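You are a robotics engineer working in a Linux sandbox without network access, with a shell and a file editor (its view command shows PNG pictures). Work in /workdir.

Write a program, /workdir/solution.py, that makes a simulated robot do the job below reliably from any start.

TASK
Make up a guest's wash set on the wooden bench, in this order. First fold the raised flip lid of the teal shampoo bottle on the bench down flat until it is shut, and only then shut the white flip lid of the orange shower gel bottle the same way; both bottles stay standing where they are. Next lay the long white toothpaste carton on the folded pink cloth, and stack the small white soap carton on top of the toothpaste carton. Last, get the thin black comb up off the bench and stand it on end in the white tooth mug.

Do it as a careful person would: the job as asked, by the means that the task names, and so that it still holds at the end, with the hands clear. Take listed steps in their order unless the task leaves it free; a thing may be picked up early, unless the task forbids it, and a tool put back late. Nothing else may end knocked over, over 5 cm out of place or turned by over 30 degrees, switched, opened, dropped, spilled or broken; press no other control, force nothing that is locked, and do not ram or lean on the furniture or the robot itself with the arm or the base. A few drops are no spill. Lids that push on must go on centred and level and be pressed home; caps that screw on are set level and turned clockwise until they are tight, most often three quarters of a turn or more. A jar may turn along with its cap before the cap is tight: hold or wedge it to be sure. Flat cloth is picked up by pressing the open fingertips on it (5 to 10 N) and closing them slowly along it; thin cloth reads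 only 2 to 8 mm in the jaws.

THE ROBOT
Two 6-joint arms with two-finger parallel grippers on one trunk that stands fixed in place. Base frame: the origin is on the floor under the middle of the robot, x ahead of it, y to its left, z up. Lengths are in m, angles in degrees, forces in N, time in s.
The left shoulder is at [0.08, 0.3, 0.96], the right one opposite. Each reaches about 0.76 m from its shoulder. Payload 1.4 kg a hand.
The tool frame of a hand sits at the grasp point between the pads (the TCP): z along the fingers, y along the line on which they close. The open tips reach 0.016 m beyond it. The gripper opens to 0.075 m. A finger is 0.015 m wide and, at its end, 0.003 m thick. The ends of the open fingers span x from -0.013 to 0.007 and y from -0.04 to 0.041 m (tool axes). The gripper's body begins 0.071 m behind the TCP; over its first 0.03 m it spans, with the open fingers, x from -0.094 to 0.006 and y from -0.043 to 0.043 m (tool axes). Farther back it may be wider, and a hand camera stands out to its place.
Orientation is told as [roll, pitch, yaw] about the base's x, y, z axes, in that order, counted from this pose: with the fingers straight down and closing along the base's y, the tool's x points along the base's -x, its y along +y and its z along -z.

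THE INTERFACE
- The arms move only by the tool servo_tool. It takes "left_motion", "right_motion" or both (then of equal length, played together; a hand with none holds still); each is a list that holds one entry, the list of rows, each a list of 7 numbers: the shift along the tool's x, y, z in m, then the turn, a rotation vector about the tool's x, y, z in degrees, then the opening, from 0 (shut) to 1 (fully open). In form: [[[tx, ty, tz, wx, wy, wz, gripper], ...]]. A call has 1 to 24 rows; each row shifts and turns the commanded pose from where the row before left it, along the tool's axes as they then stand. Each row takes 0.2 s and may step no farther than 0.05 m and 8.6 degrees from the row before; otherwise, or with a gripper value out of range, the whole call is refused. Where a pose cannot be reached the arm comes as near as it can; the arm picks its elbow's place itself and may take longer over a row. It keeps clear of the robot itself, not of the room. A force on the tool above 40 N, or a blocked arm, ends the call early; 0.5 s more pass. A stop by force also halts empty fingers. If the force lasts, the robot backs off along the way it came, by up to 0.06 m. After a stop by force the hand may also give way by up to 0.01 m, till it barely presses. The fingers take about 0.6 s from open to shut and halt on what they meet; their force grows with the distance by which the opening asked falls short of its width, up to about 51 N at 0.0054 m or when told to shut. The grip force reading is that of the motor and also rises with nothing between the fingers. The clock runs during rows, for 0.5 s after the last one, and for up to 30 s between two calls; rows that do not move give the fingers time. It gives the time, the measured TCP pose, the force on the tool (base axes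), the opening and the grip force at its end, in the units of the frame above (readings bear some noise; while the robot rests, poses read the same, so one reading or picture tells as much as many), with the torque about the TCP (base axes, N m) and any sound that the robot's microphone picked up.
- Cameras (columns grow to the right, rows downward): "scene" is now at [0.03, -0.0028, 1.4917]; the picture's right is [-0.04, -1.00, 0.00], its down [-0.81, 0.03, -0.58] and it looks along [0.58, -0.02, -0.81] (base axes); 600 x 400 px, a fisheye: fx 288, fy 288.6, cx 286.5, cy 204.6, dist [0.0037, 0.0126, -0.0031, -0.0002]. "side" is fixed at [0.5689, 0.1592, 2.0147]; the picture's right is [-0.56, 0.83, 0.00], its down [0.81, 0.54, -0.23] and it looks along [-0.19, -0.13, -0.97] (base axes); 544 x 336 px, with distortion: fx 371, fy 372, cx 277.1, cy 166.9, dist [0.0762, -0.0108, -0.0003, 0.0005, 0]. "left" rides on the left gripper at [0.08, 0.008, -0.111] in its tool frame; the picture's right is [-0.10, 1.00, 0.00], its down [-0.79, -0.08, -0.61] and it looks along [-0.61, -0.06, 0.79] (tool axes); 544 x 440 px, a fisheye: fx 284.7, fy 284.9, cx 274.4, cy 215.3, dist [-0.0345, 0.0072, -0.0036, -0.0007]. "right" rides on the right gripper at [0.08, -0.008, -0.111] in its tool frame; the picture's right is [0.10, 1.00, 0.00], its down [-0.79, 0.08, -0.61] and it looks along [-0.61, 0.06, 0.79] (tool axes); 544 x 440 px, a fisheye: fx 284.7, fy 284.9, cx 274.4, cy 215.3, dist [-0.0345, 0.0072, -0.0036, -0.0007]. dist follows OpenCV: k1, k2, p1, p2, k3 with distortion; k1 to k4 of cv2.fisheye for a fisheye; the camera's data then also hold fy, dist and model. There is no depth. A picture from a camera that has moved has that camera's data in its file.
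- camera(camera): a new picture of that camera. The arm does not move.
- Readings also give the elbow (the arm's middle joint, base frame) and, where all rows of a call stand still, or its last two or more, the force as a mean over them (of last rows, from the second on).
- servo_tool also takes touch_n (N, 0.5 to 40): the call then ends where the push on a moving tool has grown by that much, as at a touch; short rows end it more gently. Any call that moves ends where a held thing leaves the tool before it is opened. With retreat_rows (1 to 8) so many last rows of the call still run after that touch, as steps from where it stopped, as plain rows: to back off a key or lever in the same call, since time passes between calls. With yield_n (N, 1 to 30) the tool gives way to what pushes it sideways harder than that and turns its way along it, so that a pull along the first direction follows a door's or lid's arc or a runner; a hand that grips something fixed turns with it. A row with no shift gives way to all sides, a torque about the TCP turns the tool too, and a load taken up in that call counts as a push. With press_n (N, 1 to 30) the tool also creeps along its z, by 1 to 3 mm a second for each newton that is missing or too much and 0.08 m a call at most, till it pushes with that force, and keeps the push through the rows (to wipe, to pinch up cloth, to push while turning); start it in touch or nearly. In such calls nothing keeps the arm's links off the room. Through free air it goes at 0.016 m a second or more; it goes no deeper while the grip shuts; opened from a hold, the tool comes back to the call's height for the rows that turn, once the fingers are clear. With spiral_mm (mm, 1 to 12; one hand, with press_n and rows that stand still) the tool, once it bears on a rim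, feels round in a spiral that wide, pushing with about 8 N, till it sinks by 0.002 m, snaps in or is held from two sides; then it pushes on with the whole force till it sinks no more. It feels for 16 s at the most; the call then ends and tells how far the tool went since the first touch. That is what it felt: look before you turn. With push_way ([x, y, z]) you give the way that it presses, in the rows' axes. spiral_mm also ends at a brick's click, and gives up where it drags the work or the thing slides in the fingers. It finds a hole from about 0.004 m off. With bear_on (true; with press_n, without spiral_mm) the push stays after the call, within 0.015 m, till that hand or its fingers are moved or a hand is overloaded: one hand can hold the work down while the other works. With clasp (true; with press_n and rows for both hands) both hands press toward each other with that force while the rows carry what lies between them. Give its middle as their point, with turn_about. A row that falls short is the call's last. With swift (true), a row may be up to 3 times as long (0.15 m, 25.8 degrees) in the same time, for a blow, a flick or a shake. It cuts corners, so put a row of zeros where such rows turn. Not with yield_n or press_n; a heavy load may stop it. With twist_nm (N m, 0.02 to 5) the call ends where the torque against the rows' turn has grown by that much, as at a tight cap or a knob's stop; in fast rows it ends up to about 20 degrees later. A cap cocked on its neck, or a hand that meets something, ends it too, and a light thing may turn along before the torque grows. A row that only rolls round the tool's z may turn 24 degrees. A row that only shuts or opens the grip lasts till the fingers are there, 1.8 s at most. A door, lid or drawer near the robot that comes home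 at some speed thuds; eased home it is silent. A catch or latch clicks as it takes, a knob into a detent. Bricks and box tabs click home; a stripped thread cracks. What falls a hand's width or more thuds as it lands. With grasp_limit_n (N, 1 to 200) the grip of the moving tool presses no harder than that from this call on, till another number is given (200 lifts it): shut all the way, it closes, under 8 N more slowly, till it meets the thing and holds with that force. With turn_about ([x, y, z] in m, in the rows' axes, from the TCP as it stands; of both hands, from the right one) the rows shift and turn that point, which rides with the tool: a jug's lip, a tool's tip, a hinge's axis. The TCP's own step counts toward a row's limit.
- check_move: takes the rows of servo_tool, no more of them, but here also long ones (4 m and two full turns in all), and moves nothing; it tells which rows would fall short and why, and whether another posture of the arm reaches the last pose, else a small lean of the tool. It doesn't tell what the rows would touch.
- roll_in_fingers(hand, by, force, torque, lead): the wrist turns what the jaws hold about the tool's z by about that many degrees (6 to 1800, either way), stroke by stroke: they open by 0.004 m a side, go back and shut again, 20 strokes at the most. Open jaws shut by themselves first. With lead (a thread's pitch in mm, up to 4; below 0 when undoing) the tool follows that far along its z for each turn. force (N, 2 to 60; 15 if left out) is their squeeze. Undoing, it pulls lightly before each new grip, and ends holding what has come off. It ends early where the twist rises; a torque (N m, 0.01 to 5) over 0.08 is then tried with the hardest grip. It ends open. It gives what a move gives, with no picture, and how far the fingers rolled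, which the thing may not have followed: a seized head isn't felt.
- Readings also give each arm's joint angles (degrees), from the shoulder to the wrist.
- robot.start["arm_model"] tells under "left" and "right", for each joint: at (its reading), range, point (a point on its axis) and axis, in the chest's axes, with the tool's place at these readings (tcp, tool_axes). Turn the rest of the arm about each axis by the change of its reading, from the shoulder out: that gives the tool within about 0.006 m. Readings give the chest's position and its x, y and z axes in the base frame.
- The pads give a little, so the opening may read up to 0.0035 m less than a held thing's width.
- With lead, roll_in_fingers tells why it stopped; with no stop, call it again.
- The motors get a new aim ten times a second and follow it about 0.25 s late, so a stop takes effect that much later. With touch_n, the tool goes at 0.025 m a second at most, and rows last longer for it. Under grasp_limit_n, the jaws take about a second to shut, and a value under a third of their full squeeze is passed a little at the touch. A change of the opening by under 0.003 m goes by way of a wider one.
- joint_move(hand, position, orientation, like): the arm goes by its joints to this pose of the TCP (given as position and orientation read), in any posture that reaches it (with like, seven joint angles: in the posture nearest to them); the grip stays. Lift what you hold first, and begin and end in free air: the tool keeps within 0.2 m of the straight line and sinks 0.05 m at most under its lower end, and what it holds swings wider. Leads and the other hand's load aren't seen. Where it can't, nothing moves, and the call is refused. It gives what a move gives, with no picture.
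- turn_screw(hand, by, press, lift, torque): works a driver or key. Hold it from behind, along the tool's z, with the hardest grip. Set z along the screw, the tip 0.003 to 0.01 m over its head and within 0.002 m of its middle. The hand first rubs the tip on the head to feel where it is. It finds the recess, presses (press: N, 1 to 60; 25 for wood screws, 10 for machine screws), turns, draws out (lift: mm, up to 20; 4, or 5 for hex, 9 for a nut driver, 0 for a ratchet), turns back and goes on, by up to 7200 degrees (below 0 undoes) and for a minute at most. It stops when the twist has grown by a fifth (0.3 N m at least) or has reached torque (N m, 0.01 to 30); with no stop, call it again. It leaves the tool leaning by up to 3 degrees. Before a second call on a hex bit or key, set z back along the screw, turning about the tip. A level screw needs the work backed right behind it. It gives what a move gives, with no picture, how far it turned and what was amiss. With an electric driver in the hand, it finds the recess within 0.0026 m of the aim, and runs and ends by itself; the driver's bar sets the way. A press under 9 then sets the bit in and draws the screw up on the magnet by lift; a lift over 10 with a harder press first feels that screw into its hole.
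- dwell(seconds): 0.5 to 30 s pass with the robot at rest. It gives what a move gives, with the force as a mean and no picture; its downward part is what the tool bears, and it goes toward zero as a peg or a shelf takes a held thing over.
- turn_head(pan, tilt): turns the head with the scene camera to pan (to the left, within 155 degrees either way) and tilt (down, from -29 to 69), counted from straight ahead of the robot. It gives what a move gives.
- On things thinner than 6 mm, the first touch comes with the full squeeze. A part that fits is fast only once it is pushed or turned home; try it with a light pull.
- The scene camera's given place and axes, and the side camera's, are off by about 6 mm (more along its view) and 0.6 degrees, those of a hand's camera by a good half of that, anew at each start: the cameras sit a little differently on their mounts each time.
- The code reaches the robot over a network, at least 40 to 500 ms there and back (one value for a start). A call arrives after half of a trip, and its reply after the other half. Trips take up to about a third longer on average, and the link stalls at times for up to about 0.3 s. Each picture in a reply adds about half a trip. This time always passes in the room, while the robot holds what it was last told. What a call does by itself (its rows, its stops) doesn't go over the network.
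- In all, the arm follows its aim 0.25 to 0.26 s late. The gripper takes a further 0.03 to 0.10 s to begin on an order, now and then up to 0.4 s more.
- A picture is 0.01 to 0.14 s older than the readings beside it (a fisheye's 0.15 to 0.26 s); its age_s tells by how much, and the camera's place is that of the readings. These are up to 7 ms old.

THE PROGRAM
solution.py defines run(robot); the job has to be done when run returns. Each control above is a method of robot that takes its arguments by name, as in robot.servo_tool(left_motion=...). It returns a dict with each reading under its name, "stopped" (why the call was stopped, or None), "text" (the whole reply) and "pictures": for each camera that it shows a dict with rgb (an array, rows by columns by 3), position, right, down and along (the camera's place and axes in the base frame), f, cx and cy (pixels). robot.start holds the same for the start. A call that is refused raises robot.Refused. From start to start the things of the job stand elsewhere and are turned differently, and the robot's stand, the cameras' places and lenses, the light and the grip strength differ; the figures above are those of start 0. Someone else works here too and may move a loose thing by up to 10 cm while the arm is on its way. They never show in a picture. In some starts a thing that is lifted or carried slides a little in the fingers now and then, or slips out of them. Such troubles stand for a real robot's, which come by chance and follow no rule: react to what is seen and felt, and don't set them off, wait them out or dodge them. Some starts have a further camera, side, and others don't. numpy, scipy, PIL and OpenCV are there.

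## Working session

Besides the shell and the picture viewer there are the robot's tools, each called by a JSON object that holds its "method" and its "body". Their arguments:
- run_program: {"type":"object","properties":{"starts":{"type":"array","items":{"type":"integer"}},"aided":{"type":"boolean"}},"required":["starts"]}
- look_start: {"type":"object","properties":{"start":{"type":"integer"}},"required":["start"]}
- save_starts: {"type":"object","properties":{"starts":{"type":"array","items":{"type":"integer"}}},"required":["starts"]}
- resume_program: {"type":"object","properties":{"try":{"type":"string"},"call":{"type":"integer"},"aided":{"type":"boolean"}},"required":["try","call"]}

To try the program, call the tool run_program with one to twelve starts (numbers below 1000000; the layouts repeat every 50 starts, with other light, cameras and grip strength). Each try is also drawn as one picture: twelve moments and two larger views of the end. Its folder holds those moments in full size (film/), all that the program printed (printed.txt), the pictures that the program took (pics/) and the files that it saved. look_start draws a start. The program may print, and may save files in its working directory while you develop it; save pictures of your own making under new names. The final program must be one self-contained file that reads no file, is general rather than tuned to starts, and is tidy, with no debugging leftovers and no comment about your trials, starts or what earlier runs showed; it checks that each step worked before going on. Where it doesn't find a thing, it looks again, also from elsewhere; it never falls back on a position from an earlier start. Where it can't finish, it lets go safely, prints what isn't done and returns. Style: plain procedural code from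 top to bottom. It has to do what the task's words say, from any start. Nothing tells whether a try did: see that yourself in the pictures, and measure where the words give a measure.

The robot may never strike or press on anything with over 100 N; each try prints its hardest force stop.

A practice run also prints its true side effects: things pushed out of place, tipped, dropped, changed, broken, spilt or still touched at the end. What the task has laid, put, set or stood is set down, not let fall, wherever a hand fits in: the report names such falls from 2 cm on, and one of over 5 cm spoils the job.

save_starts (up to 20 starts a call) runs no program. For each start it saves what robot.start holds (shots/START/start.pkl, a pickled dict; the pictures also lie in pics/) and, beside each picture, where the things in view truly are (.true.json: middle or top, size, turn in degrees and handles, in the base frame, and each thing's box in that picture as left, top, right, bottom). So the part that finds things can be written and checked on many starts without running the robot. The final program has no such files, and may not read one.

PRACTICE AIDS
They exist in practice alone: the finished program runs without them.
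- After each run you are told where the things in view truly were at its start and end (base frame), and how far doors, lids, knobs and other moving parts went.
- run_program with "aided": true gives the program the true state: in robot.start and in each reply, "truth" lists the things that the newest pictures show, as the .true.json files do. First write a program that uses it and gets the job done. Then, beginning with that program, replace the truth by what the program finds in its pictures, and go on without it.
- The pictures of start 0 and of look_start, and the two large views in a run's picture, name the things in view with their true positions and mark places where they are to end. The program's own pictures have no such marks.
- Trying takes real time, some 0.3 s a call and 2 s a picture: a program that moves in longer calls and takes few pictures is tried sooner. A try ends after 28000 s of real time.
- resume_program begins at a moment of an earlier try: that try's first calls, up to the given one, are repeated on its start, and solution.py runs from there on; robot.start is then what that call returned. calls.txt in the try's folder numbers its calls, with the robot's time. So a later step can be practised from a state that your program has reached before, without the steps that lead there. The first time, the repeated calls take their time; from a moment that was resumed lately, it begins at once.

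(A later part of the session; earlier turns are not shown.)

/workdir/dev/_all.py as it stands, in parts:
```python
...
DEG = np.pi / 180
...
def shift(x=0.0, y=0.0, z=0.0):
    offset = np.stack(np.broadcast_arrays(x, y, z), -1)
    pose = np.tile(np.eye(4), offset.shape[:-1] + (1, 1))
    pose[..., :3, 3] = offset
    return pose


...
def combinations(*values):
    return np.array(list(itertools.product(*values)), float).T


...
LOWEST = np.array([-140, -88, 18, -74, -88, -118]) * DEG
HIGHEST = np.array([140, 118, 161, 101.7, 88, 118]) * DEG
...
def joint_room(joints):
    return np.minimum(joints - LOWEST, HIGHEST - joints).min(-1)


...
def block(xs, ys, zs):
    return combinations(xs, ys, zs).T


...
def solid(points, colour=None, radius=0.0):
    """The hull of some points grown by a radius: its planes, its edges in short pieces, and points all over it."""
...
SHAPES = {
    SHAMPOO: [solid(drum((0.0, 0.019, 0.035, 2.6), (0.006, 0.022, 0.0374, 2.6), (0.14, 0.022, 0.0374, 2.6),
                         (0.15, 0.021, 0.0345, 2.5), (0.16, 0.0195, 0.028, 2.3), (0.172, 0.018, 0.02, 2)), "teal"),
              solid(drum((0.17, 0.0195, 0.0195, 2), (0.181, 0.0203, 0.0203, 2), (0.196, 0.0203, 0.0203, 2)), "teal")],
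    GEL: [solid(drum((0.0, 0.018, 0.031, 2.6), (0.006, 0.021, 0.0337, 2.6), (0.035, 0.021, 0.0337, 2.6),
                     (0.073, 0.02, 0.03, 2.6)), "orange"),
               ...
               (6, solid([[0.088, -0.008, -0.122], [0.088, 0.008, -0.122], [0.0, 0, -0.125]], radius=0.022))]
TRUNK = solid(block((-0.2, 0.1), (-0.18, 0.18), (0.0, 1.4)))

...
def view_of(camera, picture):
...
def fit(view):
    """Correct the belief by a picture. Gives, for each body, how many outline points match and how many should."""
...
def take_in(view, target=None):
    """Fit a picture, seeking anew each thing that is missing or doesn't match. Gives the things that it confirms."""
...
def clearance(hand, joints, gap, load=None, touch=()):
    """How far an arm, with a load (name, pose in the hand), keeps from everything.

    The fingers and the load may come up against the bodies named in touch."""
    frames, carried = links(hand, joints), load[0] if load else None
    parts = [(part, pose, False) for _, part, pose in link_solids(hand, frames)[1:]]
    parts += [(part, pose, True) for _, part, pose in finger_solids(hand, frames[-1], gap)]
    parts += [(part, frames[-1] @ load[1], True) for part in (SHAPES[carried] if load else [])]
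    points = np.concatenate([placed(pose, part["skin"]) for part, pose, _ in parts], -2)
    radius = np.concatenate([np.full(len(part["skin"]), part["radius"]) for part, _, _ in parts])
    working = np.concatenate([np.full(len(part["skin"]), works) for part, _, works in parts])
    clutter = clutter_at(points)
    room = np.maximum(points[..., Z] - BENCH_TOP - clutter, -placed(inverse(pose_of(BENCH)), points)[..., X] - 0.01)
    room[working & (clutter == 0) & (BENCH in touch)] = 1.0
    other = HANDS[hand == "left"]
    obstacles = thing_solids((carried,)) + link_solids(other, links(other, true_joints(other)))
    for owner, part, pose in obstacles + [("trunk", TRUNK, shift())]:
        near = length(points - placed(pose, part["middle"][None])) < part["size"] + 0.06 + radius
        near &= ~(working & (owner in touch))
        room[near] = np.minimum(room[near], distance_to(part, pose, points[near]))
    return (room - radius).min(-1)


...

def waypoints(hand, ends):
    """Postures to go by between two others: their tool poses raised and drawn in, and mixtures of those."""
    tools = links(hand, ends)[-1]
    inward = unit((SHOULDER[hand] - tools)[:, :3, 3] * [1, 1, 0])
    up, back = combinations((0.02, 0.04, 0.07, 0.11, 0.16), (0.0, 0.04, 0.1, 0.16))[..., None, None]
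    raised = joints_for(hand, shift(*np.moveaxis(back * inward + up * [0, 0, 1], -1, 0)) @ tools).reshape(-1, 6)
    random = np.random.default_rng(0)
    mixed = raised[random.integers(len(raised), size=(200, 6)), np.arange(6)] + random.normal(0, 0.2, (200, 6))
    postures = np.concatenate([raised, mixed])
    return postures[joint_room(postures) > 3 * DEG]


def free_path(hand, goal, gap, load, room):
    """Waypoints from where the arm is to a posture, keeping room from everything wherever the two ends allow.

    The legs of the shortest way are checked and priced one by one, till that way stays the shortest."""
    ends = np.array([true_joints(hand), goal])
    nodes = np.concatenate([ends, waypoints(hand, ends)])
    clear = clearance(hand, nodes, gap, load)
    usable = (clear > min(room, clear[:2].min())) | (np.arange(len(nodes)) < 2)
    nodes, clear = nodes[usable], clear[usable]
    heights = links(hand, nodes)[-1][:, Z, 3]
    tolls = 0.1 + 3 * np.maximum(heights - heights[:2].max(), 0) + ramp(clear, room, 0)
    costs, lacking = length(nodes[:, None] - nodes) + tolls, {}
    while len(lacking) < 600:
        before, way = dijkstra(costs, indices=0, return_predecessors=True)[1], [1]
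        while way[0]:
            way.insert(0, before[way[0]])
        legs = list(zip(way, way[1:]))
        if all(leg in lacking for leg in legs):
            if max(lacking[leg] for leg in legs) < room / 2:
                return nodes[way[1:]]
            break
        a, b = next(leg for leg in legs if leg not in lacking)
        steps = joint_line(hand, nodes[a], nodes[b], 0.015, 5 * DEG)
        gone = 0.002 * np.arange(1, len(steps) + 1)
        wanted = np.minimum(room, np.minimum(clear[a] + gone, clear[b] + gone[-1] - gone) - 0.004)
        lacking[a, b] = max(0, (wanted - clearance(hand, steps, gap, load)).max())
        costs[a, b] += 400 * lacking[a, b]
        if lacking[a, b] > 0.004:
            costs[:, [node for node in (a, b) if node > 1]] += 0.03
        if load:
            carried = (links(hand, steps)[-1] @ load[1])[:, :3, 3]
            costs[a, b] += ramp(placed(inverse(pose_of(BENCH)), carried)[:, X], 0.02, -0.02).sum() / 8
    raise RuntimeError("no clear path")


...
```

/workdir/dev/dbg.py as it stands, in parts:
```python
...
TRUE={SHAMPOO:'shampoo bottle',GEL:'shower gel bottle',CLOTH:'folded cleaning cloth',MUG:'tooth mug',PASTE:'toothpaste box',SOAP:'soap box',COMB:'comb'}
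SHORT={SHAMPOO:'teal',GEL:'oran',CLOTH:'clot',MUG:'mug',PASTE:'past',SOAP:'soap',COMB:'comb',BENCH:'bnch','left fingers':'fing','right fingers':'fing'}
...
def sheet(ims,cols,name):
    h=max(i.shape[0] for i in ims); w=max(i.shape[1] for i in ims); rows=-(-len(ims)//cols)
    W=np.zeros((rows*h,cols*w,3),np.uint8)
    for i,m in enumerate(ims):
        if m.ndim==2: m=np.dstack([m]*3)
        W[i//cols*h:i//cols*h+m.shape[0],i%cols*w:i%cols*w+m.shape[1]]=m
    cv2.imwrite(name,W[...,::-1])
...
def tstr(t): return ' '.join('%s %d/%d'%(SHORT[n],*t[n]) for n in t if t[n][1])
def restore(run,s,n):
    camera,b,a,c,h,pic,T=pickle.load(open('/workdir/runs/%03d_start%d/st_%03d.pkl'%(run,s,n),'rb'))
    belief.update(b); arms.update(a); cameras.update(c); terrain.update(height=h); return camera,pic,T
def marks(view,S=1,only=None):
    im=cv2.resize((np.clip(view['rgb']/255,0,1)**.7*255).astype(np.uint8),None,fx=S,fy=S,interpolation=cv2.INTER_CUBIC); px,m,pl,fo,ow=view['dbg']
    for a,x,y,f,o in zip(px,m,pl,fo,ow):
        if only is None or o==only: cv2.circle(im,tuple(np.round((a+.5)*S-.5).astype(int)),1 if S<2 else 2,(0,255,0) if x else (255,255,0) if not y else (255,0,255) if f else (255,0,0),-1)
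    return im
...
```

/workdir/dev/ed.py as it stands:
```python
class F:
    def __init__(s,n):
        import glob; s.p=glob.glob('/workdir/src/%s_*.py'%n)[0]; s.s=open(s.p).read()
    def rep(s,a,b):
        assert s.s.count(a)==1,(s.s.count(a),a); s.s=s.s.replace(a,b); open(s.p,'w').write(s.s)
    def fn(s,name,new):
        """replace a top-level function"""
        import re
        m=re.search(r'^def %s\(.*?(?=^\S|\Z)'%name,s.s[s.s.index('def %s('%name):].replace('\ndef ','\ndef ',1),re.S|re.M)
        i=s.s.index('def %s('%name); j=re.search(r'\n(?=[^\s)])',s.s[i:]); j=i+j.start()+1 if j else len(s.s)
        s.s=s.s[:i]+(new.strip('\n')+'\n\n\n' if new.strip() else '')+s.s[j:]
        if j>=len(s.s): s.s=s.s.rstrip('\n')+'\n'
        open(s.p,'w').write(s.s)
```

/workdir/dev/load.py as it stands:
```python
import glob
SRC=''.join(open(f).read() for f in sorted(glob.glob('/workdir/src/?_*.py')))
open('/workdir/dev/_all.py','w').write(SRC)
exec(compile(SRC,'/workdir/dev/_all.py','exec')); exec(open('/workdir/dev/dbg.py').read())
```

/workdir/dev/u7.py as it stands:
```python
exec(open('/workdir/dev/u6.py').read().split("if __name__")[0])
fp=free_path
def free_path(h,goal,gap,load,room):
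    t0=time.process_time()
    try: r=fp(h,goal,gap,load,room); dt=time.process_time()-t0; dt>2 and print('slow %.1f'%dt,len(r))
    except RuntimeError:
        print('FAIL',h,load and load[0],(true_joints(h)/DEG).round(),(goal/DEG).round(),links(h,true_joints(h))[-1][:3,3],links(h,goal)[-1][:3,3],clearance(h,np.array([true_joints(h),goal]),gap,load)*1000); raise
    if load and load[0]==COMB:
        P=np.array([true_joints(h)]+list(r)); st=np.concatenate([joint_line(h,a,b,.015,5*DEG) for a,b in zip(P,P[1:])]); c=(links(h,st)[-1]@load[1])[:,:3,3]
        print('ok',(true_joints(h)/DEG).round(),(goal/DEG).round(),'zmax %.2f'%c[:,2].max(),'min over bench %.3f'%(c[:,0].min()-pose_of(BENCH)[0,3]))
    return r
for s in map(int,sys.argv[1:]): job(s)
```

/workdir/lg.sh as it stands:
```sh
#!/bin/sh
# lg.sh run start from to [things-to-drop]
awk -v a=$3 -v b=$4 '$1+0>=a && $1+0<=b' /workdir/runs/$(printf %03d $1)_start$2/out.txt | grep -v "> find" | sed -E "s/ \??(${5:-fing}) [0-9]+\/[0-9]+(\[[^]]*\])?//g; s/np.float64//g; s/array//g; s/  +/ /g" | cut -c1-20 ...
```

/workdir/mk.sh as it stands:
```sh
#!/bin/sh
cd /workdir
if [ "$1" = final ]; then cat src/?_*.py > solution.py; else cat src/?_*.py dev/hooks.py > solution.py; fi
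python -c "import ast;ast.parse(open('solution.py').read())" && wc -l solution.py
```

View /workdir/view/a.png

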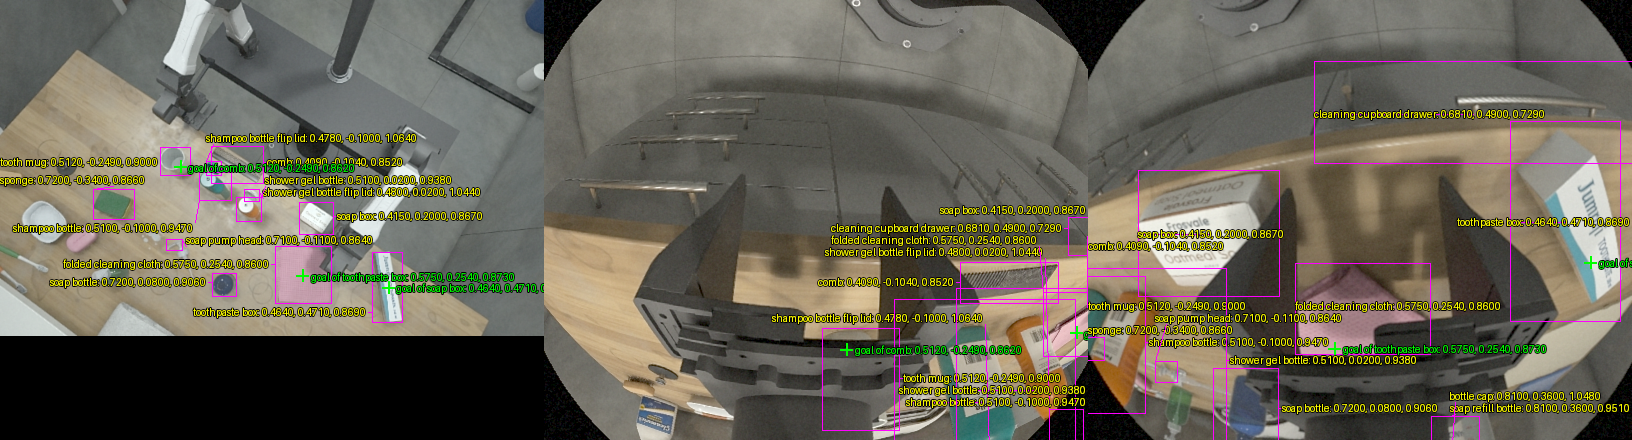

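```bash
cd /workdir && python - <<'E'
import cv2,numpy as np,json
j=json.load(open('start0/pics/000_side.json')); print(j)
K=np.array([[371,0,277.1],[0,372,166.9],[0,0,1]]); D=np.array([0.0762,-0.0108,-0.0003,0.0005,0]); R=np.array([j['right'],j['down'],j['along']]).T; o=np.array(j['position'])
for z in(.86,.9):
  for p in[(340,74),(328,74),(352,74),(205,58),(388,185),(459,130),(268,2),(346,30),(350,2)]:
    u=cv2.undistortPoints(np.array([[p]],float),K,D)[0,0]; d=R@np.r_[u,1]; print(z,p,(o+d*(z-o[2])/d[2]).round(3))
import glob
a=cv2.imread(glob.glob('shots/0/pics/*side.png')[0]); a=((a/255.)**.6*255).astype(np.uint8)[:240,130:500]; cv2.imwrite('view/a.png',cv2.resize(a,None,fx=2.5,fy=2.5,interpolation=cv2.INTER_CUBIC))
E
```

```text
{'position': [0.5689, 0.1592, 2.0147], 'right': [-0.5564, 0.8309, 0.0], 'down': [0.8085, 0.5414, -0.2307], 'along': [-0.1917, -0.1284, -0.973], 'f': 371.0, 'cx': 277.1, 'cy': 166.9, 'fy': 372.0, 'dist': [0.0762, -0.0108, -0.0003, 0.0005, 0], 'model': 'radial', 'age_s': 0.039}
0.86 (340, 74) [-0.044  0.004  0.86 ]
0.86 (328, 74) [-0.021 -0.029  0.86 ]
0.86 (352, 74) [-0.066  0.038  0.86 ]
0.86 (205, 58) [ 0.162 -0.409  0.86 ]
0.86 (388, 185) [0.196 0.329 0.86 ]
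0.86 (459, 130) [-0.085  0.425  0.86 ]
0.86 (268, 2) [-0.135 -0.351  0.86 ]
0.86 (346, 30) [-0.194 -0.065  0.86 ]
0.86 (350, 2) [-0.293 -0.111  0.86 ]
0.9 (340, 74) [-0.022  0.01   0.9  ]
0.9 (328, 74) [-0.001 -0.023  0.9  ]
0.9 (352, 74) [-0.044  0.042  0.9  ]
0.9 (205, 58) [ 0.176 -0.389  0.9  ]
0.9 (388, 185) [0.209 0.323 0.9  ]
0.9 (459, 130) [-0.062  0.416  0.9  ]
0.9 (268, 2) [-0.11  -0.333  0.9  ]
0.9 (346, 30) [-0.168 -0.057  0.9  ]
0.9 (350, 2) [-0.263 -0.101  0.9  ]
```

View /workdir/view/a.png

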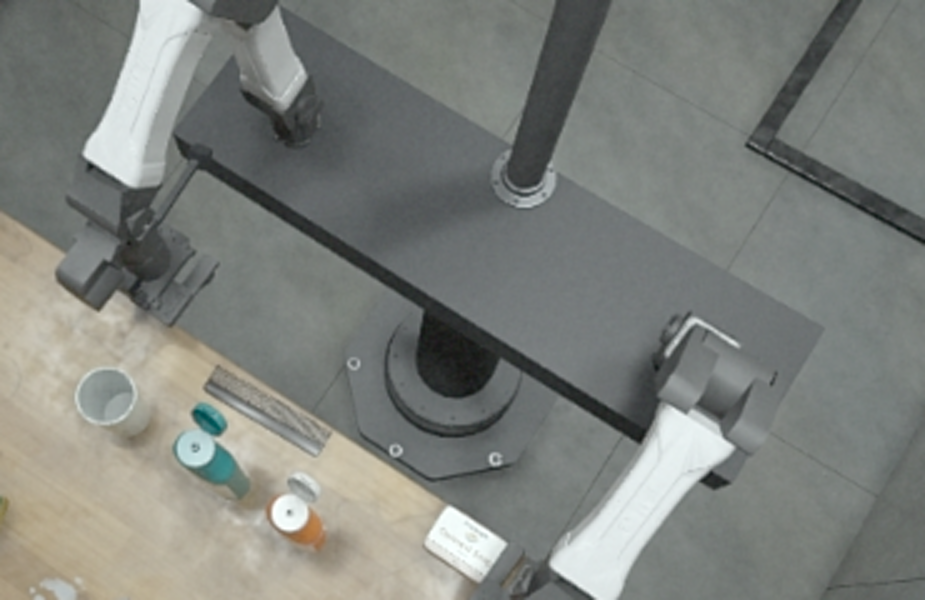

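```bash
cd /workdir && export OPENBLAS_NUM_THREADS=1; python - <<'E'
exec(open('/workdir/dev/ed.py').read())
a=F('a'); a.rep("TRUNK = solid(block((-0.2, 0.1), (-0.18, 0.18), (0.0, 1.4)))","TRUNK = [solid(block((-0.08, 0.185), (-0.42, 0.42), (0.7, 0.9))), solid(block((-0.07, 0.04), (-0.05, 0.05), (0.9, 1.6)))]")
d=F('d'); d.rep('[("trunk", TRUNK, shift())]','[("trunk", part, shift()) for part in TRUNK]')
d.rep('''    postures = np.concatenate([raised, mixed])
    return postures[joint_room(postures) > 3 * DEG]
''','''    return np.clip(np.concatenate([raised, mixed]), LOWEST + 4 * DEG, HIGHEST - 4 * DEG)
''')
d.rep("size=(200, 6)), np.arange(6)] + random.normal(0, 0.2, (200, 6))","size=(150, 6)), np.arange(6)] + random.normal(0, 0.2, (150, 6))")
E
python dev/u7.py $(seq 0 2 39) > /tmp/u6a.txt & python dev/u7.py $(seq 1 2 39) > /tmp/u6b.txt; wait; cat /tmp/u6[ab].txt | grep -E 'FAIL|slow|NOPATH' | cut -c1-150;  cat /tmp/u6[ab].txt | grep '^ok' | awk '{print $NF, $(NF-4)}' | sort -n | head -8 | tr '\n' ';'; cat /tmp/u6[ab].txt | grep '|' | sort -n | sed 's/ roll-\?0 / /g; s/ yaw-\?0 / /g; s/ yaw-\?180 / B /g; s/lean/L/g; s/ | /|/g; s/past.*soap[^|]*|//' | grep -E 'RAKE|STOP|c([5-9]|[1-9][0-9])\.'
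```

```text
slow 2.1 3
slow 2.3 3
FAIL right comb [ 32.  24.  82.  55. -16. -37.] [-15.  18.  68.  83. -65. 102.] [ 0.4  -0.06  0.9 ] [ 0.48 -0.24  1.12] [16.86 25.  ]
17 11s r-0,70 | r-0,70 | past l x-15 yaw-0 roll0 lean28 c0.2+0.7 n0 111 | soap l x0 yaw180 roll0 lean35 c0.4+0.0 n0 121 | comb r x-60 yaw-0 roll0 lean
slow 3.4 3
FAIL right comb [ 39.  45.  46.  81. -13. -58.] [  0.  32.  69. -25. -59.  12.] [ 0.42 -0.    0.9 ] [ 0.62 -0.15  1.13] [20.14 23.85]
31 12s r-0,70 | l-0,70 | past l x0 yaw-0 roll0 lean28 c0.1+0.8 n0 121 | soap l x0 yaw180 roll0 lean35 c0.9+0.0 n0 121 | comb r x68 yaw-0 roll0 lean15 
slow 2.1 3
-0.009 1.08;-0.009 1.10;0.001 1.13;0.007 1.06;0.009 1.08;0.009 1.17;0.015 1.06;0.015 1.08;1 6s r-0,70|r-0,70|RAKE cinf|comb r x60 yaw-12 L-15 c1.9+0.0 n0 131
5 14s r-0,70|r-0,70|RAKE c24.6|comb l x-60 yaw168 L-32 c3.1+1.6 n0 132
6 6s r-0,70|l-0,70|comb r x-76 yaw-168 L-32 c5.3+0.6 n0 121
11 5s r-0,70|r-0,70|comb r x-68 yaw24 L-25 c16.6+2.1 n0 231
15 3s r-0,70|r-0,70|comb r x68 yaw-12 L-25 c7.3+0.0 n0 221
20 6s r-0,70|r-0,70|comb r x68 B L-15 c5.9+0.0 n0 231
25 10s r-0,70|l-0,70|RAKE c34.4|comb r x60 L-32 c0.7+0.0 n0 121
31 12s r-0,70|l-0,70|comb r x68 L15 c5.1+2.0 n0 NOPATH
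```

```bash
cd /workdir && export OPENBLAS_NUM_THREADS=1; python - <<'E'
exec(open('/workdir/dev/ed.py').read())
d=F('d')
d.rep("def waypoints(hand, ends):","def waypoints(hand, ends, seed):")
d.rep("combinations((0.02, 0.04, 0.07, 0.11, 0.16), (0.0, 0.04, 0.1, 0.16))","combinations((0.02, 0.04, 0.07, 0.11, 0.16, 0.24), (0.0, 0.04, 0.1, 0.16))")
d.rep("random = np.random.default_rng(0)","random = np.random.default_rng(seed)")
d.rep("def free_path(hand, goal, gap, load, room):","def free_path(hand, goal, gap, load, room, seed=0):")
d.rep("waypoints(hand, ends)])","waypoints(hand, ends, seed)])")
d.rep("while len(lacking) < 600:","while len(lacking) < 500:")
d.rep("if max(lacking[leg] for leg in legs) < room / 2:","if max(lacking[leg] for leg in legs) < 0.003 * (seed + 1):")
d.rep("if node > 1]] += 0.03","if node > 1]] += 0.05")
d.rep('''    raise RuntimeError("no clear path")''','''    if seed == 3:
        raise RuntimeError("no clear path")
    return free_path(hand, goal, gap, load, room, seed + 1)''')
E
sed -i "s/^def free_path(h,goal,gap,load,room):/def free_path(h,goal,gap,load,room,seed=0):\n    if seed: print('slow seed',seed); return fp(h,goal,gap,load,room,seed)/" dev/u7.py
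python dev/u7.py $(seq 0 2 39) > /tmp/u6a.txt & python dev/u7.py $(seq 1 2 39) > /tmp/u6b.txt; wait; cat /tmp/u6[ab].txt | grep -E 'FAIL|slow|NOPATH' | cut -c1-150;  cat /tmp/u6[ab].txt | grep '^ok' | awk '{print $(NF-4)}' | sort -n | tr '\n' ' '; ./mk.sh
```

```text
slow 2.5 2
slow 2.4 3
slow seed 1
slow seed 2
slow 6.6 3
1.07 1.08 1.08 1.08 1.08 1.08 1.08 1.08 1.08 1.08 1.08 1.09 1.09 1.09 1.09 1.09 1.10 1.10 1.10 1.10 1.10 1.10 1.10 1.10 1.10 1.10 1.10 1.10 1.10 1.11 1.11 1.13 1.13 1.14 1.14 1.16 1.16 1.18 1.18 1.30 1536 solution.py
```

{"method": "run_program", "body": {"starts": [2,3,5,9,12,24], "aided": true}}

```text
start 2: the program ran to its end; ended at 264 s after 149 calls; force stops 0; side effects: none; picture: runs/017_start2/film.png
truly, at the start (base frame, m): shampoo bottle flip lid middle [0.578, -0.15, 1.064], turned to 110.0 degrees (shut 0.0, open 150.0); shower gel bottle flip lid middle [0.58, -0.03, 1.044], turned to 110.0 degrees (shut 0.0, open 150.0); toothpaste box middle [0.607, 0.358, 0.869], turned 179.0 degrees; folded cleaning cloth middle [0.65, 0.17, 0.86], turned 90.0 degrees; soap box middle [0.515, 0.15, 0.867], turned 90.0 degrees; comb middle [0.525, -0.057, 0.852], turned -98.0 degrees; tooth mug middle [0.697, -0.282, 0.9], turned -94.0 degrees; shampoo bottle middle [0.61, -0.15, 0.947], turned 90.0 degrees; shower gel bottle middle [0.61, -0.03, 0.938], turned 90.0 degrees; sponge middle [0.82, -0.39, 0.866]; soap pump head middle [0.81, -0.16, 0.864], slid to -0.0 (shut 0.0, open 0.012); cleaning cupboard drawer middle [0.781, 0.44, 0.729], slid to 0.0 (shut 0.0, open 0.575)
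truly, at the end (base frame, m): shampoo bottle flip lid middle [0.61, -0.15, 1.05], turned to -0.0 degrees (shut 0.0, open 150.0); shower gel bottle flip lid middle [0.61, -0.03, 1.03], turned to -0.0 degrees (shut 0.0, open 150.0); toothpaste box middle [0.649, 0.171, 0.889], turned 140.0 degrees; folded cleaning cloth middle [0.65, 0.17, 0.86], turned 90.0 degrees; soap box middle [0.643, 0.177, 0.925], turned 150.0 degrees; comb middle [0.679, -0.282, 0.941], turned -180.0 degrees; tooth mug middle [0.697, -0.282, 0.9], turned -93.0 degrees; hand towel middle [-0.198, 0.782, 1.02], its own corners [[-0.342, 0.766, 0.868], [-0.057, 0.769, 0.871], [-0.061, 0.801, 0.898], [-0.338, 0.792, 0.9]], 7% lying open
truly, parts that move: shampoo bottle flip lid turns from 0 (shut) to 150 (open) degrees: 110 at the start, -0 to 110 on the way, -0 at the end; shower gel bottle flip lid turns from 0 (shut) to 150 (open) degrees: 110 at the start, -0 to 110 on the way, -0 at the end; soap pump head slides from 0 (shut) to 12 (open) mm: -0 at the start, -0 to -0 on the way, -0 at the end; cleaning cupboard drawer slides from 0 (shut) to 575 (open) mm: 0 at the start, 0 to 0 on the way, 0 at the end; pump sleeve turns from 0 (shut) to 360 (open) degrees: -0 at the start, -0 to -0 on the way, -0 at the end; left soap cupboard door turns from 0 (shut) to 108 (open) degrees: 0 at the start, 0 to 0 on the way, 0 at the end; right soap cupboard door turns from 0 (shut) to 108 (open) degrees: 0 at the start, 0 to 0 on the way, 0 at the end
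Trouble at 83 the soap carton isn't where it was
The wash set is made up.

start 3: the program ran to its end; ended at 259 s after 146 calls; force stops 0; side effects: none; picture: runs/017_start3/film.png
truly, at the start (base frame, m): shampoo bottle flip lid middle [0.578, -0.15, 1.064], turned to 110.0 degrees (shut 0.0, open 150.0); shower gel bottle flip lid middle [0.58, -0.03, 1.044], turned to 110.0 degrees (shut 0.0, open 150.0); toothpaste box middle [0.576, 0.399, 0.869], turned 53.0 degrees; folded cleaning cloth middle [0.667, 0.186, 0.86], turned -94.0 degrees; soap box middle [0.515, 0.15, 0.867], turned 90.0 degrees; comb middle [0.509, -0.061, 0.852], turned -93.0 degrees; tooth mug middle [0.567, -0.384, 0.9], turned 142.0 degrees; shampoo bottle middle [0.61, -0.15, 0.947], turned 90.0 degrees; shower gel bottle middle [0.61, -0.03, 0.938], turned 90.0 degrees; sponge middle [0.82, -0.39, 0.866]; soap pump head middle [0.81, -0.16, 0.864], slid to -0.0 (shut 0.0, open 0.012); cleaning cupboard drawer middle [0.781, 0.44, 0.729], slid to 0.0 (shut 0.0, open 0.575)
truly, at the end (base frame, m): shampoo bottle flip lid middle [0.61, -0.15, 1.05], turned to -0.0 degrees (shut 0.0, open 150.0); shower gel bottle flip lid middle [0.61, -0.03, 1.03], turned to -0.0 degrees (shut 0.0, open 150.0); toothpaste box middle [0.669, 0.183, 0.889], turned -25.0 degrees; folded cleaning cloth middle [0.667, 0.186, 0.86], turned -94.0 degrees; soap box middle [0.667, 0.179, 0.925], turned 154.0 degrees; comb middle [0.549, -0.384, 0.941], turned -179.0 degrees; tooth mug middle [0.567, -0.384, 0.9], turned 142.0 degrees; hand towel middle [-0.198, 0.782, 1.02], its own corners [[-0.342, 0.766, 0.868], [-0.057, 0.769, 0.871], [-0.061, 0.801, 0.898], [-0.338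, 0.792, 0.9]], 7% lying open
truly, parts that move: shampoo bottle flip lid turns from 0 (shut) to 150 (open) degrees: 110 at the start, -0 to 110 on the way, -0 at the end; shower gel bottle flip lid turns from 0 (shut) to 150 (open) degrees: 110 at the start, -0 to 110 on the way, -0 at the end; soap pump head slides from 0 (shut) to 12 (open) mm: -0 at the start, -0 to -0 on the way, -0 at the end; cleaning cupboard drawer slides from 0 (shut) to 575 (open) mm: 0 at the start, 0 to 0 on the way, 0 at the end; left soap cupboard door turns from 0 (shut) to 108 (open) degrees: 0 at the start, 0 to 0 on the way, 0 at the end; right soap cupboard door turns from 0 (shut) to 108 (open) degrees: 0 at the start, 0 to 0 on the way, 0 at the end; top drawer chest drawer slides from 0 (shut) to 575 (open) mm: 0 at the start, 0 to 0 on the way, 0 at the end
The wash set is made up.

start 5: the program ran to its end; ended at 315 s after 142 calls; force stops 0; side effects: none; picture: runs/017_start5/film.png
truly, at the start (base frame, m): shampoo bottle flip lid middle [0.478, -0.1, 1.064], turned to 110.0 degrees (shut 0.0, open 150.0); shower gel bottle flip lid middle [0.48, 0.02, 1.044], turned to 110.0 degrees (shut 0.0, open 150.0); toothpaste box middle [0.516, 0.434, 0.869], turned -153.0 degrees; folded cleaning cloth middle [0.572, 0.243, 0.86], turned -85.0 degrees; soap box middle [0.408, 0.242, 0.867], turned 82.0 degrees; comb middle [0.445, -0.053, 0.852], turned -87.0 degrees; tooth mug middle [0.427, -0.208, 0.9], turned -151.0 degrees; shampoo bottle middle [0.51, -0.1, 0.947], turned 90.0 degrees; shower gel bottle middle [0.51, 0.02, 0.938], turned 90.0 degrees; sponge middle [0.72, -0.34, 0.866]; cleaning cupboard drawer middle [0.681, 0.49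, 0.729], slid to 0.0 (shut 0.0, open 0.575); soap pump head middle [0.71, -0.11, 0.864], slid to -0.0 (shut 0.0, open 0.012)
truly, at the end (base frame, m): shampoo bottle flip lid middle [0.51, -0.1, 1.05], turned to -0.0 degrees (shut 0.0, open 150.0); shower gel bottle flip lid middle [0.51, 0.02, 1.03], turned to -0.0 degrees (shut 0.0, open 150.0); toothpaste box middle [0.575, 0.242, 0.889], turned 165.0 degrees; folded cleaning cloth middle [0.572, 0.243, 0.86], turned -85.0 degrees; soap box middle [0.579, 0.244, 0.925], turned -17.0 degrees; comb middle [0.418, -0.192, 0.941], turned -61.0 degrees; tooth mug middle [0.427, -0.208, 0.9], turned -151.0 degrees
truly, parts that move: shampoo bottle flip lid turns from 0 (shut) to 150 (open) degrees: 110 at the start, -0 to 110 on the way, -0 at the end; shower gel bottle flip lid turns from 0 (shut) to 150 (open) degrees: 110 at the start, -0 to 110 on the way, -0 at the end; cleaning cupboard drawer slides from 0 (shut) to 575 (open) mm: 0 at the start, 0 to 0 on the way, 0 at the end; soap pump head slides from 0 (shut) to 12 (open) mm: -0 at the start, -0 to -0 on the way, -0 at the end; left soap cupboard door turns from 0 (shut) to 108 (open) degrees: 0 at the start, 0 to 0 on the way, 0 at the end; right soap cupboard door turns from 0 (shut) to 108 (open) degrees: 0 at the start, 0 to 0 on the way, 0 at the end; pump sleeve turns from 0 (shut) to 360 (open) degrees: 0 at the start, 0 to 0 on the way, 0 at the end
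The wash set is made up.

start 9: the program ran to its end; ended at 306 s after 146 calls; force stops 0; side effects: none; picture: runs/017_start9/film.png
truly, at the start (base frame, m): shampoo bottle flip lid middle [0.578, -0.15, 1.064], turned to 110.0 degrees (shut 0.0, open 150.0); shower gel bottle flip lid middle [0.58, -0.03, 1.044], turned to 110.0 degrees (shut 0.0, open 150.0); toothpaste box middle [0.733, 0.344, 0.869], turned -161.0 degrees; folded cleaning cloth middle [0.65, 0.17, 0.86], turned 90.0 degrees; soap box middle [0.515, 0.15, 0.867], turned 90.0 degrees; comb middle [0.531, -0.037, 0.852], turned -98.0 degrees; tooth mug middle [0.573, -0.384, 0.9], turned 142.0 degrees; shampoo bottle middle [0.61, -0.15, 0.947], turned 90.0 degrees; shower gel bottle middle [0.61, -0.03, 0.938], turned 90.0 degrees; sponge middle [0.82, -0.39, 0.866]; soap pump head middle [0.81, -0.16, 0.864], slid to -0.0 (shut 0.0, open 0.012); cleaning cupboard drawer middle [0.781, 0.44, 0.729], slid to 0.0 (shut 0.0, open 0.575)
truly, at the end (base frame, m): shampoo bottle flip lid middle [0.61, -0.15, 1.05], turned to -0.0 degrees (shut 0.0, open 150.0); shower gel bottle flip lid middle [0.61, -0.03, 1.03], turned to -0.0 degrees (shut 0.0, open 150.0); toothpaste box middle [0.652, 0.169, 0.889], turned 139.0 degrees; folded cleaning cloth middle [0.65, 0.17, 0.86], turned 90.0 degrees; soap box middle [0.654, 0.168, 0.925], turned 159.0 degrees; comb middle [0.591, -0.388, 0.941], turned -11.0 degrees; tooth mug middle [0.573, -0.384, 0.9], turned 142.0 degrees; hand towel middle [-0.198, 0.782, 1.02], its own corners [[-0.342, 0.766, 0.868], [-0.057, 0.769, 0.871], [-0.061, 0.801, 0.898], [-0.338, 0.792, 0.9]], 7% lying open
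truly, parts that move: shampoo bottle flip lid turns from 0 (shut) to 150 (open) degrees: 110 at the start, -0 to 110 on the way, -0 at the end; shower gel bottle flip lid turns from 0 (shut) to 150 (open) degrees: 110 at the start, -0 to 110 on the way, -0 at the end; soap pump head slides from 0 (shut) to 12 (open) mm: -0 at the start, -0 to -0 on the way, -0 at the end; cleaning cupboard drawer slides from 0 (shut) to 575 (open) mm: 0 at the start, 0 to 0 on the way, 0 at the end; left soap cupboard door turns from 0 (shut) to 108 (open) degrees: 0 at the start, 0 to 0 on the way, 0 at the end; right soap cupboard door turns from 0 (shut) to 108 (open) degrees: 0 at the start, 0 to 0 on the way, 0 at the end; top drawer chest drawer slides from 0 (shut) to 575 (open) mm: 0 at the start, 0 to 0 on the way, 0 at the end
The wash set is made up.

start 12: the program ran to its end; ended at 299 s after 169 calls; force stops 0; side effects: none; picture: runs/017_start12/film.png
truly, at the start (base frame, m): shampoo bottle flip lid middle [0.578, -0.15, 1.064], turned to 110.0 degrees (shut 0.0, open 150.0); shower gel bottle flip lid middle [0.58, -0.03, 1.044], turned to 110.0 degrees (shut 0.0, open 150.0); toothpaste box middle [0.67, 0.401, 0.869], turned 113.0 degrees; folded cleaning cloth middle [0.702, 0.183, 0.86], turned 8.0 degrees; soap box middle [0.515, 0.15, 0.867], turned 90.0 degrees; comb middle [0.535, -0.089, 0.852], turned 91.0 degrees; tooth mug middle [0.535, -0.375, 0.9], turned -10.0 degrees; shampoo bottle middle [0.61, -0.15, 0.947], turned 90.0 degrees; shower gel bottle middle [0.61, -0.03, 0.938], turned 90.0 degrees; sponge middle [0.82, -0.39, 0.866]; soap pump head middle [0.81, -0.16, 0.864], slid to -0.0 (shut 0.0, open 0.012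); cleaning cupboard drawer middle [0.781, 0.44, 0.729], slid to 0.0 (shut 0.0, open 0.575)
truly, at the end (base frame, m): shampoo bottle flip lid middle [0.61, -0.15, 1.05], turned to -0.0 degrees (shut 0.0, open 150.0); shower gel bottle flip lid middle [0.611, -0.03, 1.03], turned to -0.0 degrees (shut 0.0, open 150.0); toothpaste box middle [0.702, 0.183, 0.889], turned 157.0 degrees; folded cleaning cloth middle [0.702, 0.183, 0.86], turned 8.0 degrees; soap box middle [0.696, 0.186, 0.925], turned 157.0 degrees; comb middle [0.55, -0.365, 0.941], turned -147.0 degrees; tooth mug middle [0.535, -0.375, 0.9], turned -10.0 degrees; hand towel middle [-0.198, 0.782, 1.02], its own corners [[-0.342, 0.766, 0.868], [-0.057, 0.769, 0.871], [-0.061, 0.801, 0.898], [-0.338, 0.792, 0.9]], 7% lying open
truly, parts that move: shampoo bottle flip lid turns from 0 (shut) to 150 (open) degrees: 110 at the start, -0 to 110 on the way, -0 at the end; shower gel bottle flip lid turns from 0 (shut) to 150 (open) degrees: 110 at the start, -0 to 110 on the way, -0 at the end; soap pump head slides from 0 (shut) to 12 (open) mm: -0 at the start, -0 to -0 on the way, -0 at the end; cleaning cupboard drawer slides from 0 (shut) to 575 (open) mm: 0 at the start, 0 to 0 on the way, 0 at the end; left soap cupboard door turns from 0 (shut) to 108 (open) degrees: 0 at the start, 0 to 0 on the way, 0 at the end; right soap cupboard door turns from 0 (shut) to 108 (open) degrees: 0 at the start, 0 to 0 on the way, 0 at the end; top drawer chest drawer slides from 0 (shut) to 575 (open) mm: 0 at the start, 0 to 0 on the way, 0 at the end
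Trouble at 102 stopped in row 12 (left hand): the held thing left the tool; the commanded pose is now the measured one
The wash set is made up.

start 24: the program ran to its end; ended at 277 s after 157 calls; force stops 0; side effects: none; picture: runs/017_start24/film.png
truly, at the start (base frame, m): shampoo bottle flip lid middle [0.578, -0.15, 1.064], turned to 110.0 degrees (shut 0.0, open 150.0); shower gel bottle flip lid middle [0.58, -0.03, 1.044], turned to 110.0 degrees (shut 0.0, open 150.0); toothpaste box middle [0.657, 0.359, 0.869], turned 85.0 degrees; folded cleaning cloth middle [0.676, 0.137, 0.86], turned 3.0 degrees; soap box middle [0.521, 0.119, 0.867], turned 99.0 degrees; comb middle [0.512, -0.119, 0.852], turned 92.0 degrees; tooth mug middle [0.707, -0.333, 0.9], turned -127.0 degrees; shampoo bottle middle [0.61, -0.15, 0.947], turned 90.0 degrees; shower gel bottle middle [0.61, -0.03, 0.938], turned 90.0 degrees; sponge middle [0.82, -0.39, 0.866]; soap pump head middle [0.81, -0.16, 0.864], slid to -0.0 (shut 0.0, open 0.012); cleaning cupboard drawer middle [0.781, 0.44, 0.729], slid to 0.0 (shut 0.0, open 0.575)
truly, at the end (base frame, m): shampoo bottle flip lid middle [0.61, -0.15, 1.05], turned to -0.0 degrees (shut 0.0, open 150.0); shower gel bottle flip lid middle [0.61, -0.03, 1.03], turned to -0.0 degrees (shut 0.0, open 150.0); toothpaste box middle [0.674, 0.138, 0.889], turned -17.0 degrees; folded cleaning cloth middle [0.676, 0.137, 0.86], turned 3.0 degrees; soap box middle [0.676, 0.139, 0.925], turned 164.0 degrees; comb middle [0.689, -0.334, 0.941], turned 4.0 degrees; tooth mug middle [0.707, -0.333, 0.9], turned -127.0 degrees; hand towel middle [-0.198, 0.782, 1.02], its own corners [[-0.342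, 0.766, 0.868], [-0.057, 0.769, 0.871], [-0.061, 0.801, 0.898], [-0.338, 0.792, 0.9]], 7% lying open
truly, parts that move: shampoo bottle flip lid turns from 0 (shut) to 150 (open) degrees: 110 at the start, -0 to 110 on the way, -0 at the end; shower gel bottle flip lid turns from 0 (shut) to 150 (open) degrees: 110 at the start, -0 to 110 on the way, -0 at the end; soap pump head slides from 0 (shut) to 12 (open) mm: -0 at the start, -0 to -0 on the way, -0 at the end; cleaning cupboard drawer slides from 0 (shut) to 575 (open) mm: 0 at the start, 0 to 0 on the way, 0 at the end; pump sleeve turns from 0 (shut) to 360 (open) degrees: -0 at the start, -0 to -0 on the way, 0 at the end; left soap cupboard door turns from 0 (shut) to 108 (open) degrees: 0 at the start, 0 to 0 on the way, 0 at the end; right soap cupboard door turns from 0 (shut) to 108 (open) degrees: 0 at the start, 0 to 0 on the way, 0 at the end
Trouble at 88 stopped in row 12 (left hand): the held thing left the tool; the commanded pose is now the measured one
The wash set is made up.
```

```bash
cd /workdir; cp -r src src_bak2; ./lg.sh 17 2 76 96 'teal|oran|fing|mug|comb'; echo; ./lg.sh 17 12 92 122 'teal|oran|fing|mug|comb'; echo;  ./lg.sh 17 24 80 106 'teal|oran|fing|mug|comb'
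```

```text
 76 look l f1 clot 73/76[-8 2 -1 -0d] past 69/71[-6 2 1 0d] soap 30/33[-6 1 -0 -0d] 
 76 = free_path ('l', 1, ([70., 0., 85., 85., 0., 0.]))
 78 look s f4 clot 20/21[-8 2 -1 -0d] past 30/37[-6 2 1 0d] soap 32/32[-6 1 -1 -0d] 
 78 = rests_on (np.True_, 'past', ([-0.9, 1.5, 21.7]))
 78 = rests_on (np.True_, 'past', ([-0.9, 1.5, 21.7]))
 78 # -> True cpu 4
 78 # lay_carton soap carton
 79 look s f1 clot 20/21[-8 2 -1 -0d] past 31/37[-6 1 1 0d] soap 32/32[-6 1 -1 -0d] 
 79 > pick_up soap
 79 = plan_transfer 5.5 left x0 yaw-0 roll0 lean42 False
 80 = set_fingers l 0.075 -> 0.0749
 80 = free_path ('l', 1, ([-4., 37., 52., 87., 42., 85.]))
 83 look l f3 clot 43/43[-8 2 -1 -0d] past 59/73[-6 2 1 0d] ?soap 20/42[-6 1 -1 -0d] 
 83 TROUBLE the soap carton isn't where it was ['lay_carton', 'transfer', 'pick_up']
 83 # g
 83 > clear_hands
 84 = free_path ('l', 1, ([70., 0., 85., 85., 0., 0.]))
 86 # -> None cpu 0
 86 # lay_carton soap carton
 87 look s f1 clot 20/21[-8 2 -1 -0d] past 32/37[-6 2 1 0d] soap 33/33[-6 1 -1 -0d] 
 87 > pick_up soap
 87 = plan_transfer 5.4 left x0 yaw-0 roll0 lean42 False
 88 = set_fingers l 0.075 -> 0.0749
 88 = free_path ('l', 1, ([-4., 37., 52., 87., 42., 85.]))
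 91 look l f3 clot 44/44[-8 2 -1 -0d] past 54/72[-6 2 1 0d] soap 20/41[-6 1 -1 -0d] 
 93 = settle (([-0.4, -1.1, -1.3]), (0.5))
 94 look l f3 clot 39/39[-7 2 -1 -0d] past 66/71[-6 2 1 0d] soap 31/52[-6 1 -1 -0d] 

 93 = settle (([-1.1, 0. , -0.2]), (0.7))
 96 = set_fingers l 0.000 -> 0.0608
100 = settle (([-1.1, 0.3, 3.4]), (0.4))
101 look l f2 clot 31/32[-0 -2 -0 1d] past 26/26[-2 -4 3 0d] soap 28/40[-3 -4 1 -0d] 
101 > set_down left soap
101 = free_path ('l', 2, ([-8., 51., 31., 51., 11., 10.]))
102 !! servo_tool stopped stopped in row 12 (left hand): the held thing left the tool; the commanded pose is now the measured one heard None
102 TROUBLE stopped in row 12 (left hand): the held thing left the tool; the commanded pose is now the measured one ['lay_carton', 'transfer', 'set_down', 'travel', 'follow', 'send']
102 # g
102 > clear_hands
103 = set_fingers l 0.000 -> 0.0000
104 = set_fingers l 0.075 -> 0.0750
105 = free_path ('l', 1, ([70., 0., 85., 85., 0., 0.]))
106 # -> None cpu 0
106 # lay_carton soap carton
107 look s f3 clot 30/31[0 -3 -0 1d] past 29/37[-2 -5 3 0d] soap 35/36[0 -3 -2 3d] 
107 > pick_up soap
107 = plan_transfer 4.4 left x-20 yaw-0 roll0 lean48 False
108 = set_fingers l 0.075 -> 0.0750
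108 = free_path ('l', 1, ([ 6., 22., 79., 58., 42., 60.]))
110 look l f1 clot 50/53[-0 -3 -1 1d] past 24/32[-2 -5 3 0d] soap 54/57[-1 -4 -0 -0d] 
112 = settle (([ 0.7, -0.3, 0.5]), (0.5))
113 look l f2 clot 51/51[0 -3 -0 1d] past 17/21[-1 -5 3 0d] soap 65/67[-0 -5 -0 -0d] 
113 = settle (([1.2, 0.2, 0.6]), (0.5))
116 = set_fingers l 0.000 -> 0.0608
119 = settle (([-0.7, 0.1, -1.4]), (0.2))
120 look l f2 clot 49/52[-0 -4 -0 1d] past 19/25[-1 -5 3 -0d] soap 46/47[-0 -5 1 -0d] 
120 > set_down left soap
120 = free_path ('l', 2, ([-8., 51., 32., 49., 11., 10.]))
122 look s f2 clot 28/28[-0 -4 -0 1d] past 27/27[-1 -5 3 0d] ?soap 9/10[-2 -7 2 -0d] 

 80 = settle (([-0.2, -0.9, 0.3]), (0.3))
 81 look l f4 clot 42/45[1 2 -1 1d] past 42/45[1 1 2 -0d] soap 37/51[1 1 -0 -0d] 
 81 = settle (([-0.8, 0.7, 0.3]), (0.3))
 84 = set_fingers l 0.000 -> 0.0607
 86 = settle (([-0.3, 0.5, 0.6]), (0.2))
 87 look l f2 clot 33/39[1 2 -1 1d] past 37/46[1 1 2 -0d] soap 24/38[1 0 0 0d] 
 87 > set_down left soap
 87 = free_path ('l', 2, ([-14., 47., 39., 46., 2., 2.]))
 88 !! servo_tool stopped stopped in row 12 (left hand): the held thing left the tool; the commanded pose is now the measured one heard None
 88 TROUBLE stopped in row 12 (left hand): the held thing left the tool; the commanded pose is now the measured one ['lay_carton', 'transfer', 'set_down', 'travel', 'follow', 'send']
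 88 # g
 88 > clear_hands
 89 = set_fingers l 0.000 -> 0.0000
 90 = set_fingers l 0.075 -> 0.0745
 91 = free_path ('l', 1, ([70., 0., 85., 85., 0., 0.]))
 92 # -> None cpu 0
 92 # lay_carton soap carton
 93 look s f3 clot 30/32[2 2 -1 1d] past 33/37[1 0 2 -0d] soap 34/34[2 -2 -1 4d] 
 93 > pick_up soap
 93 = plan_transfer 2.8 left x-10 yaw-0 roll0 lean48 False
 94 = set_fingers l 0.075 -> 0.0745
 94 = free_path ('l', 1, ([-12., 13., 92., 41., 32., 37.]))
 96 look l f1 clot 59/62[1 2 -1 1d] past 23/34[1 0 2 -0d] soap 47/49[2 -2 -1 1d] 
 98 = settle (([-0.5, -0.7, 0.3]), (0.3))
 99 look l f3 clot 56/59[1 2 -1 1d] past 22/26[1 0 2 -0d] soap 45/47[2 -2 -1 1d] 
 99 = settle (([-0.6, 0.5, -0.5]), (0.6))
102 = set_fingers l 0.000 -> 0.0607
105 = settle (([-0.9, -0.6, 0.1]), (0.2))
106 look l f2 clot 47/49[1 2 -1 1d] past 28/28[1 0 2 -0d] soap 61/61[-0 0 -0 0d] 
106 > set_down left soap
106 = free_path ('l', 2, ([-14., 49., 37., 44., 3., 1.]))
```

```bash
cd /workdir && export OPENBLAS_NUM_THREADS=1; cat > dev/v3.py <<'E'
exec(open('/workdir/dev/load.py').read())
ims=[]; A=sys.argv; name={v:k for k,v in SHORT.items()}[A[1]]
for spec in A[2:]:
    run,s,n=map(int,spec.split('/'))
    cam,pic,T=restore(run,s,n); v=view_of(cam,pic); take_in(v,name); print(spec,tstr(fit(v)),T.get(TRUE[name]))
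    ims+=[marks(v,1,name)[:,:544],(v['maps'][SHAPES[name][0]['colour']]*255).astype(np.uint8)[:,:544]]
sheet(ims[::2]+ims[1::2],len(ims)//2,'view/a.png')
E
python dev/v3.py soap 17/2/83 17/12/101 17/24/87; sed -n '103,104p' runs/017_start12/calls.txt | cut -c1-300; python - <<'E'
import pickle
for s,n in((12,107),(24,93)):
    print(pickle.load(open('/workdir/runs/017_start%d/st_%03d.pkl'%(s,n),'rb'))[-1]['soap box'])
E
```

```text
17/2/83 teal 15/19 oran 19/20 clot 43/43 mug 1/2 comb 26/26 past 59/73 soap 20/42 bnch 23/23 fing 43/43 {'name': 'soap box', 'centre': [0.515, 0.15, 0.867], 'size': [0.092, 0.062, 0.034], 'yaw': 90.0, 'tilt': 0, 'foot_top_z': [0.85, 0.884]}
17/12/101 oran 14/14 clot 31/32 past 26/26 soap 28/40 bnch 28/28 fing 16/16 {'name': 'soap box', 'centre': [0.514, 0.15, 0.896], 'size': [0.092, 0.062, 0.034], 'yaw': 90.0, 'tilt': 1, 'foot_top_z': [0.878, 0.913]}
17/24/87 teal 4/11 oran 9/14 clot 33/39 past 37/46 soap 24/38 bnch 26/26 fing 15/15 {'name': 'soap box', 'centre': [0.52, 0.119, 0.895], 'size': [0.092, 0.062, 0.034], 'yaw': 98.0, 'tilt': 0, 'foot_top_z': [0.878, 0.912]}
103 190.1 s servo_tool
104 191.8 s servo_tool
{'name': 'soap box', 'centre': [0.537, 0.21, 0.867], 'size': [0.092, 0.062, 0.034], 'yaw': 115.0, 'tilt': 0, 'foot_top_z': [0.85, 0.884]}
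{'name': 'soap box', 'centre': [0.498, 0.105, 0.867], 'size': [0.092, 0.062, 0.034], 'yaw': 117.0, 'tilt': 0, 'foot_top_z': [0.85, 0.884]}
```

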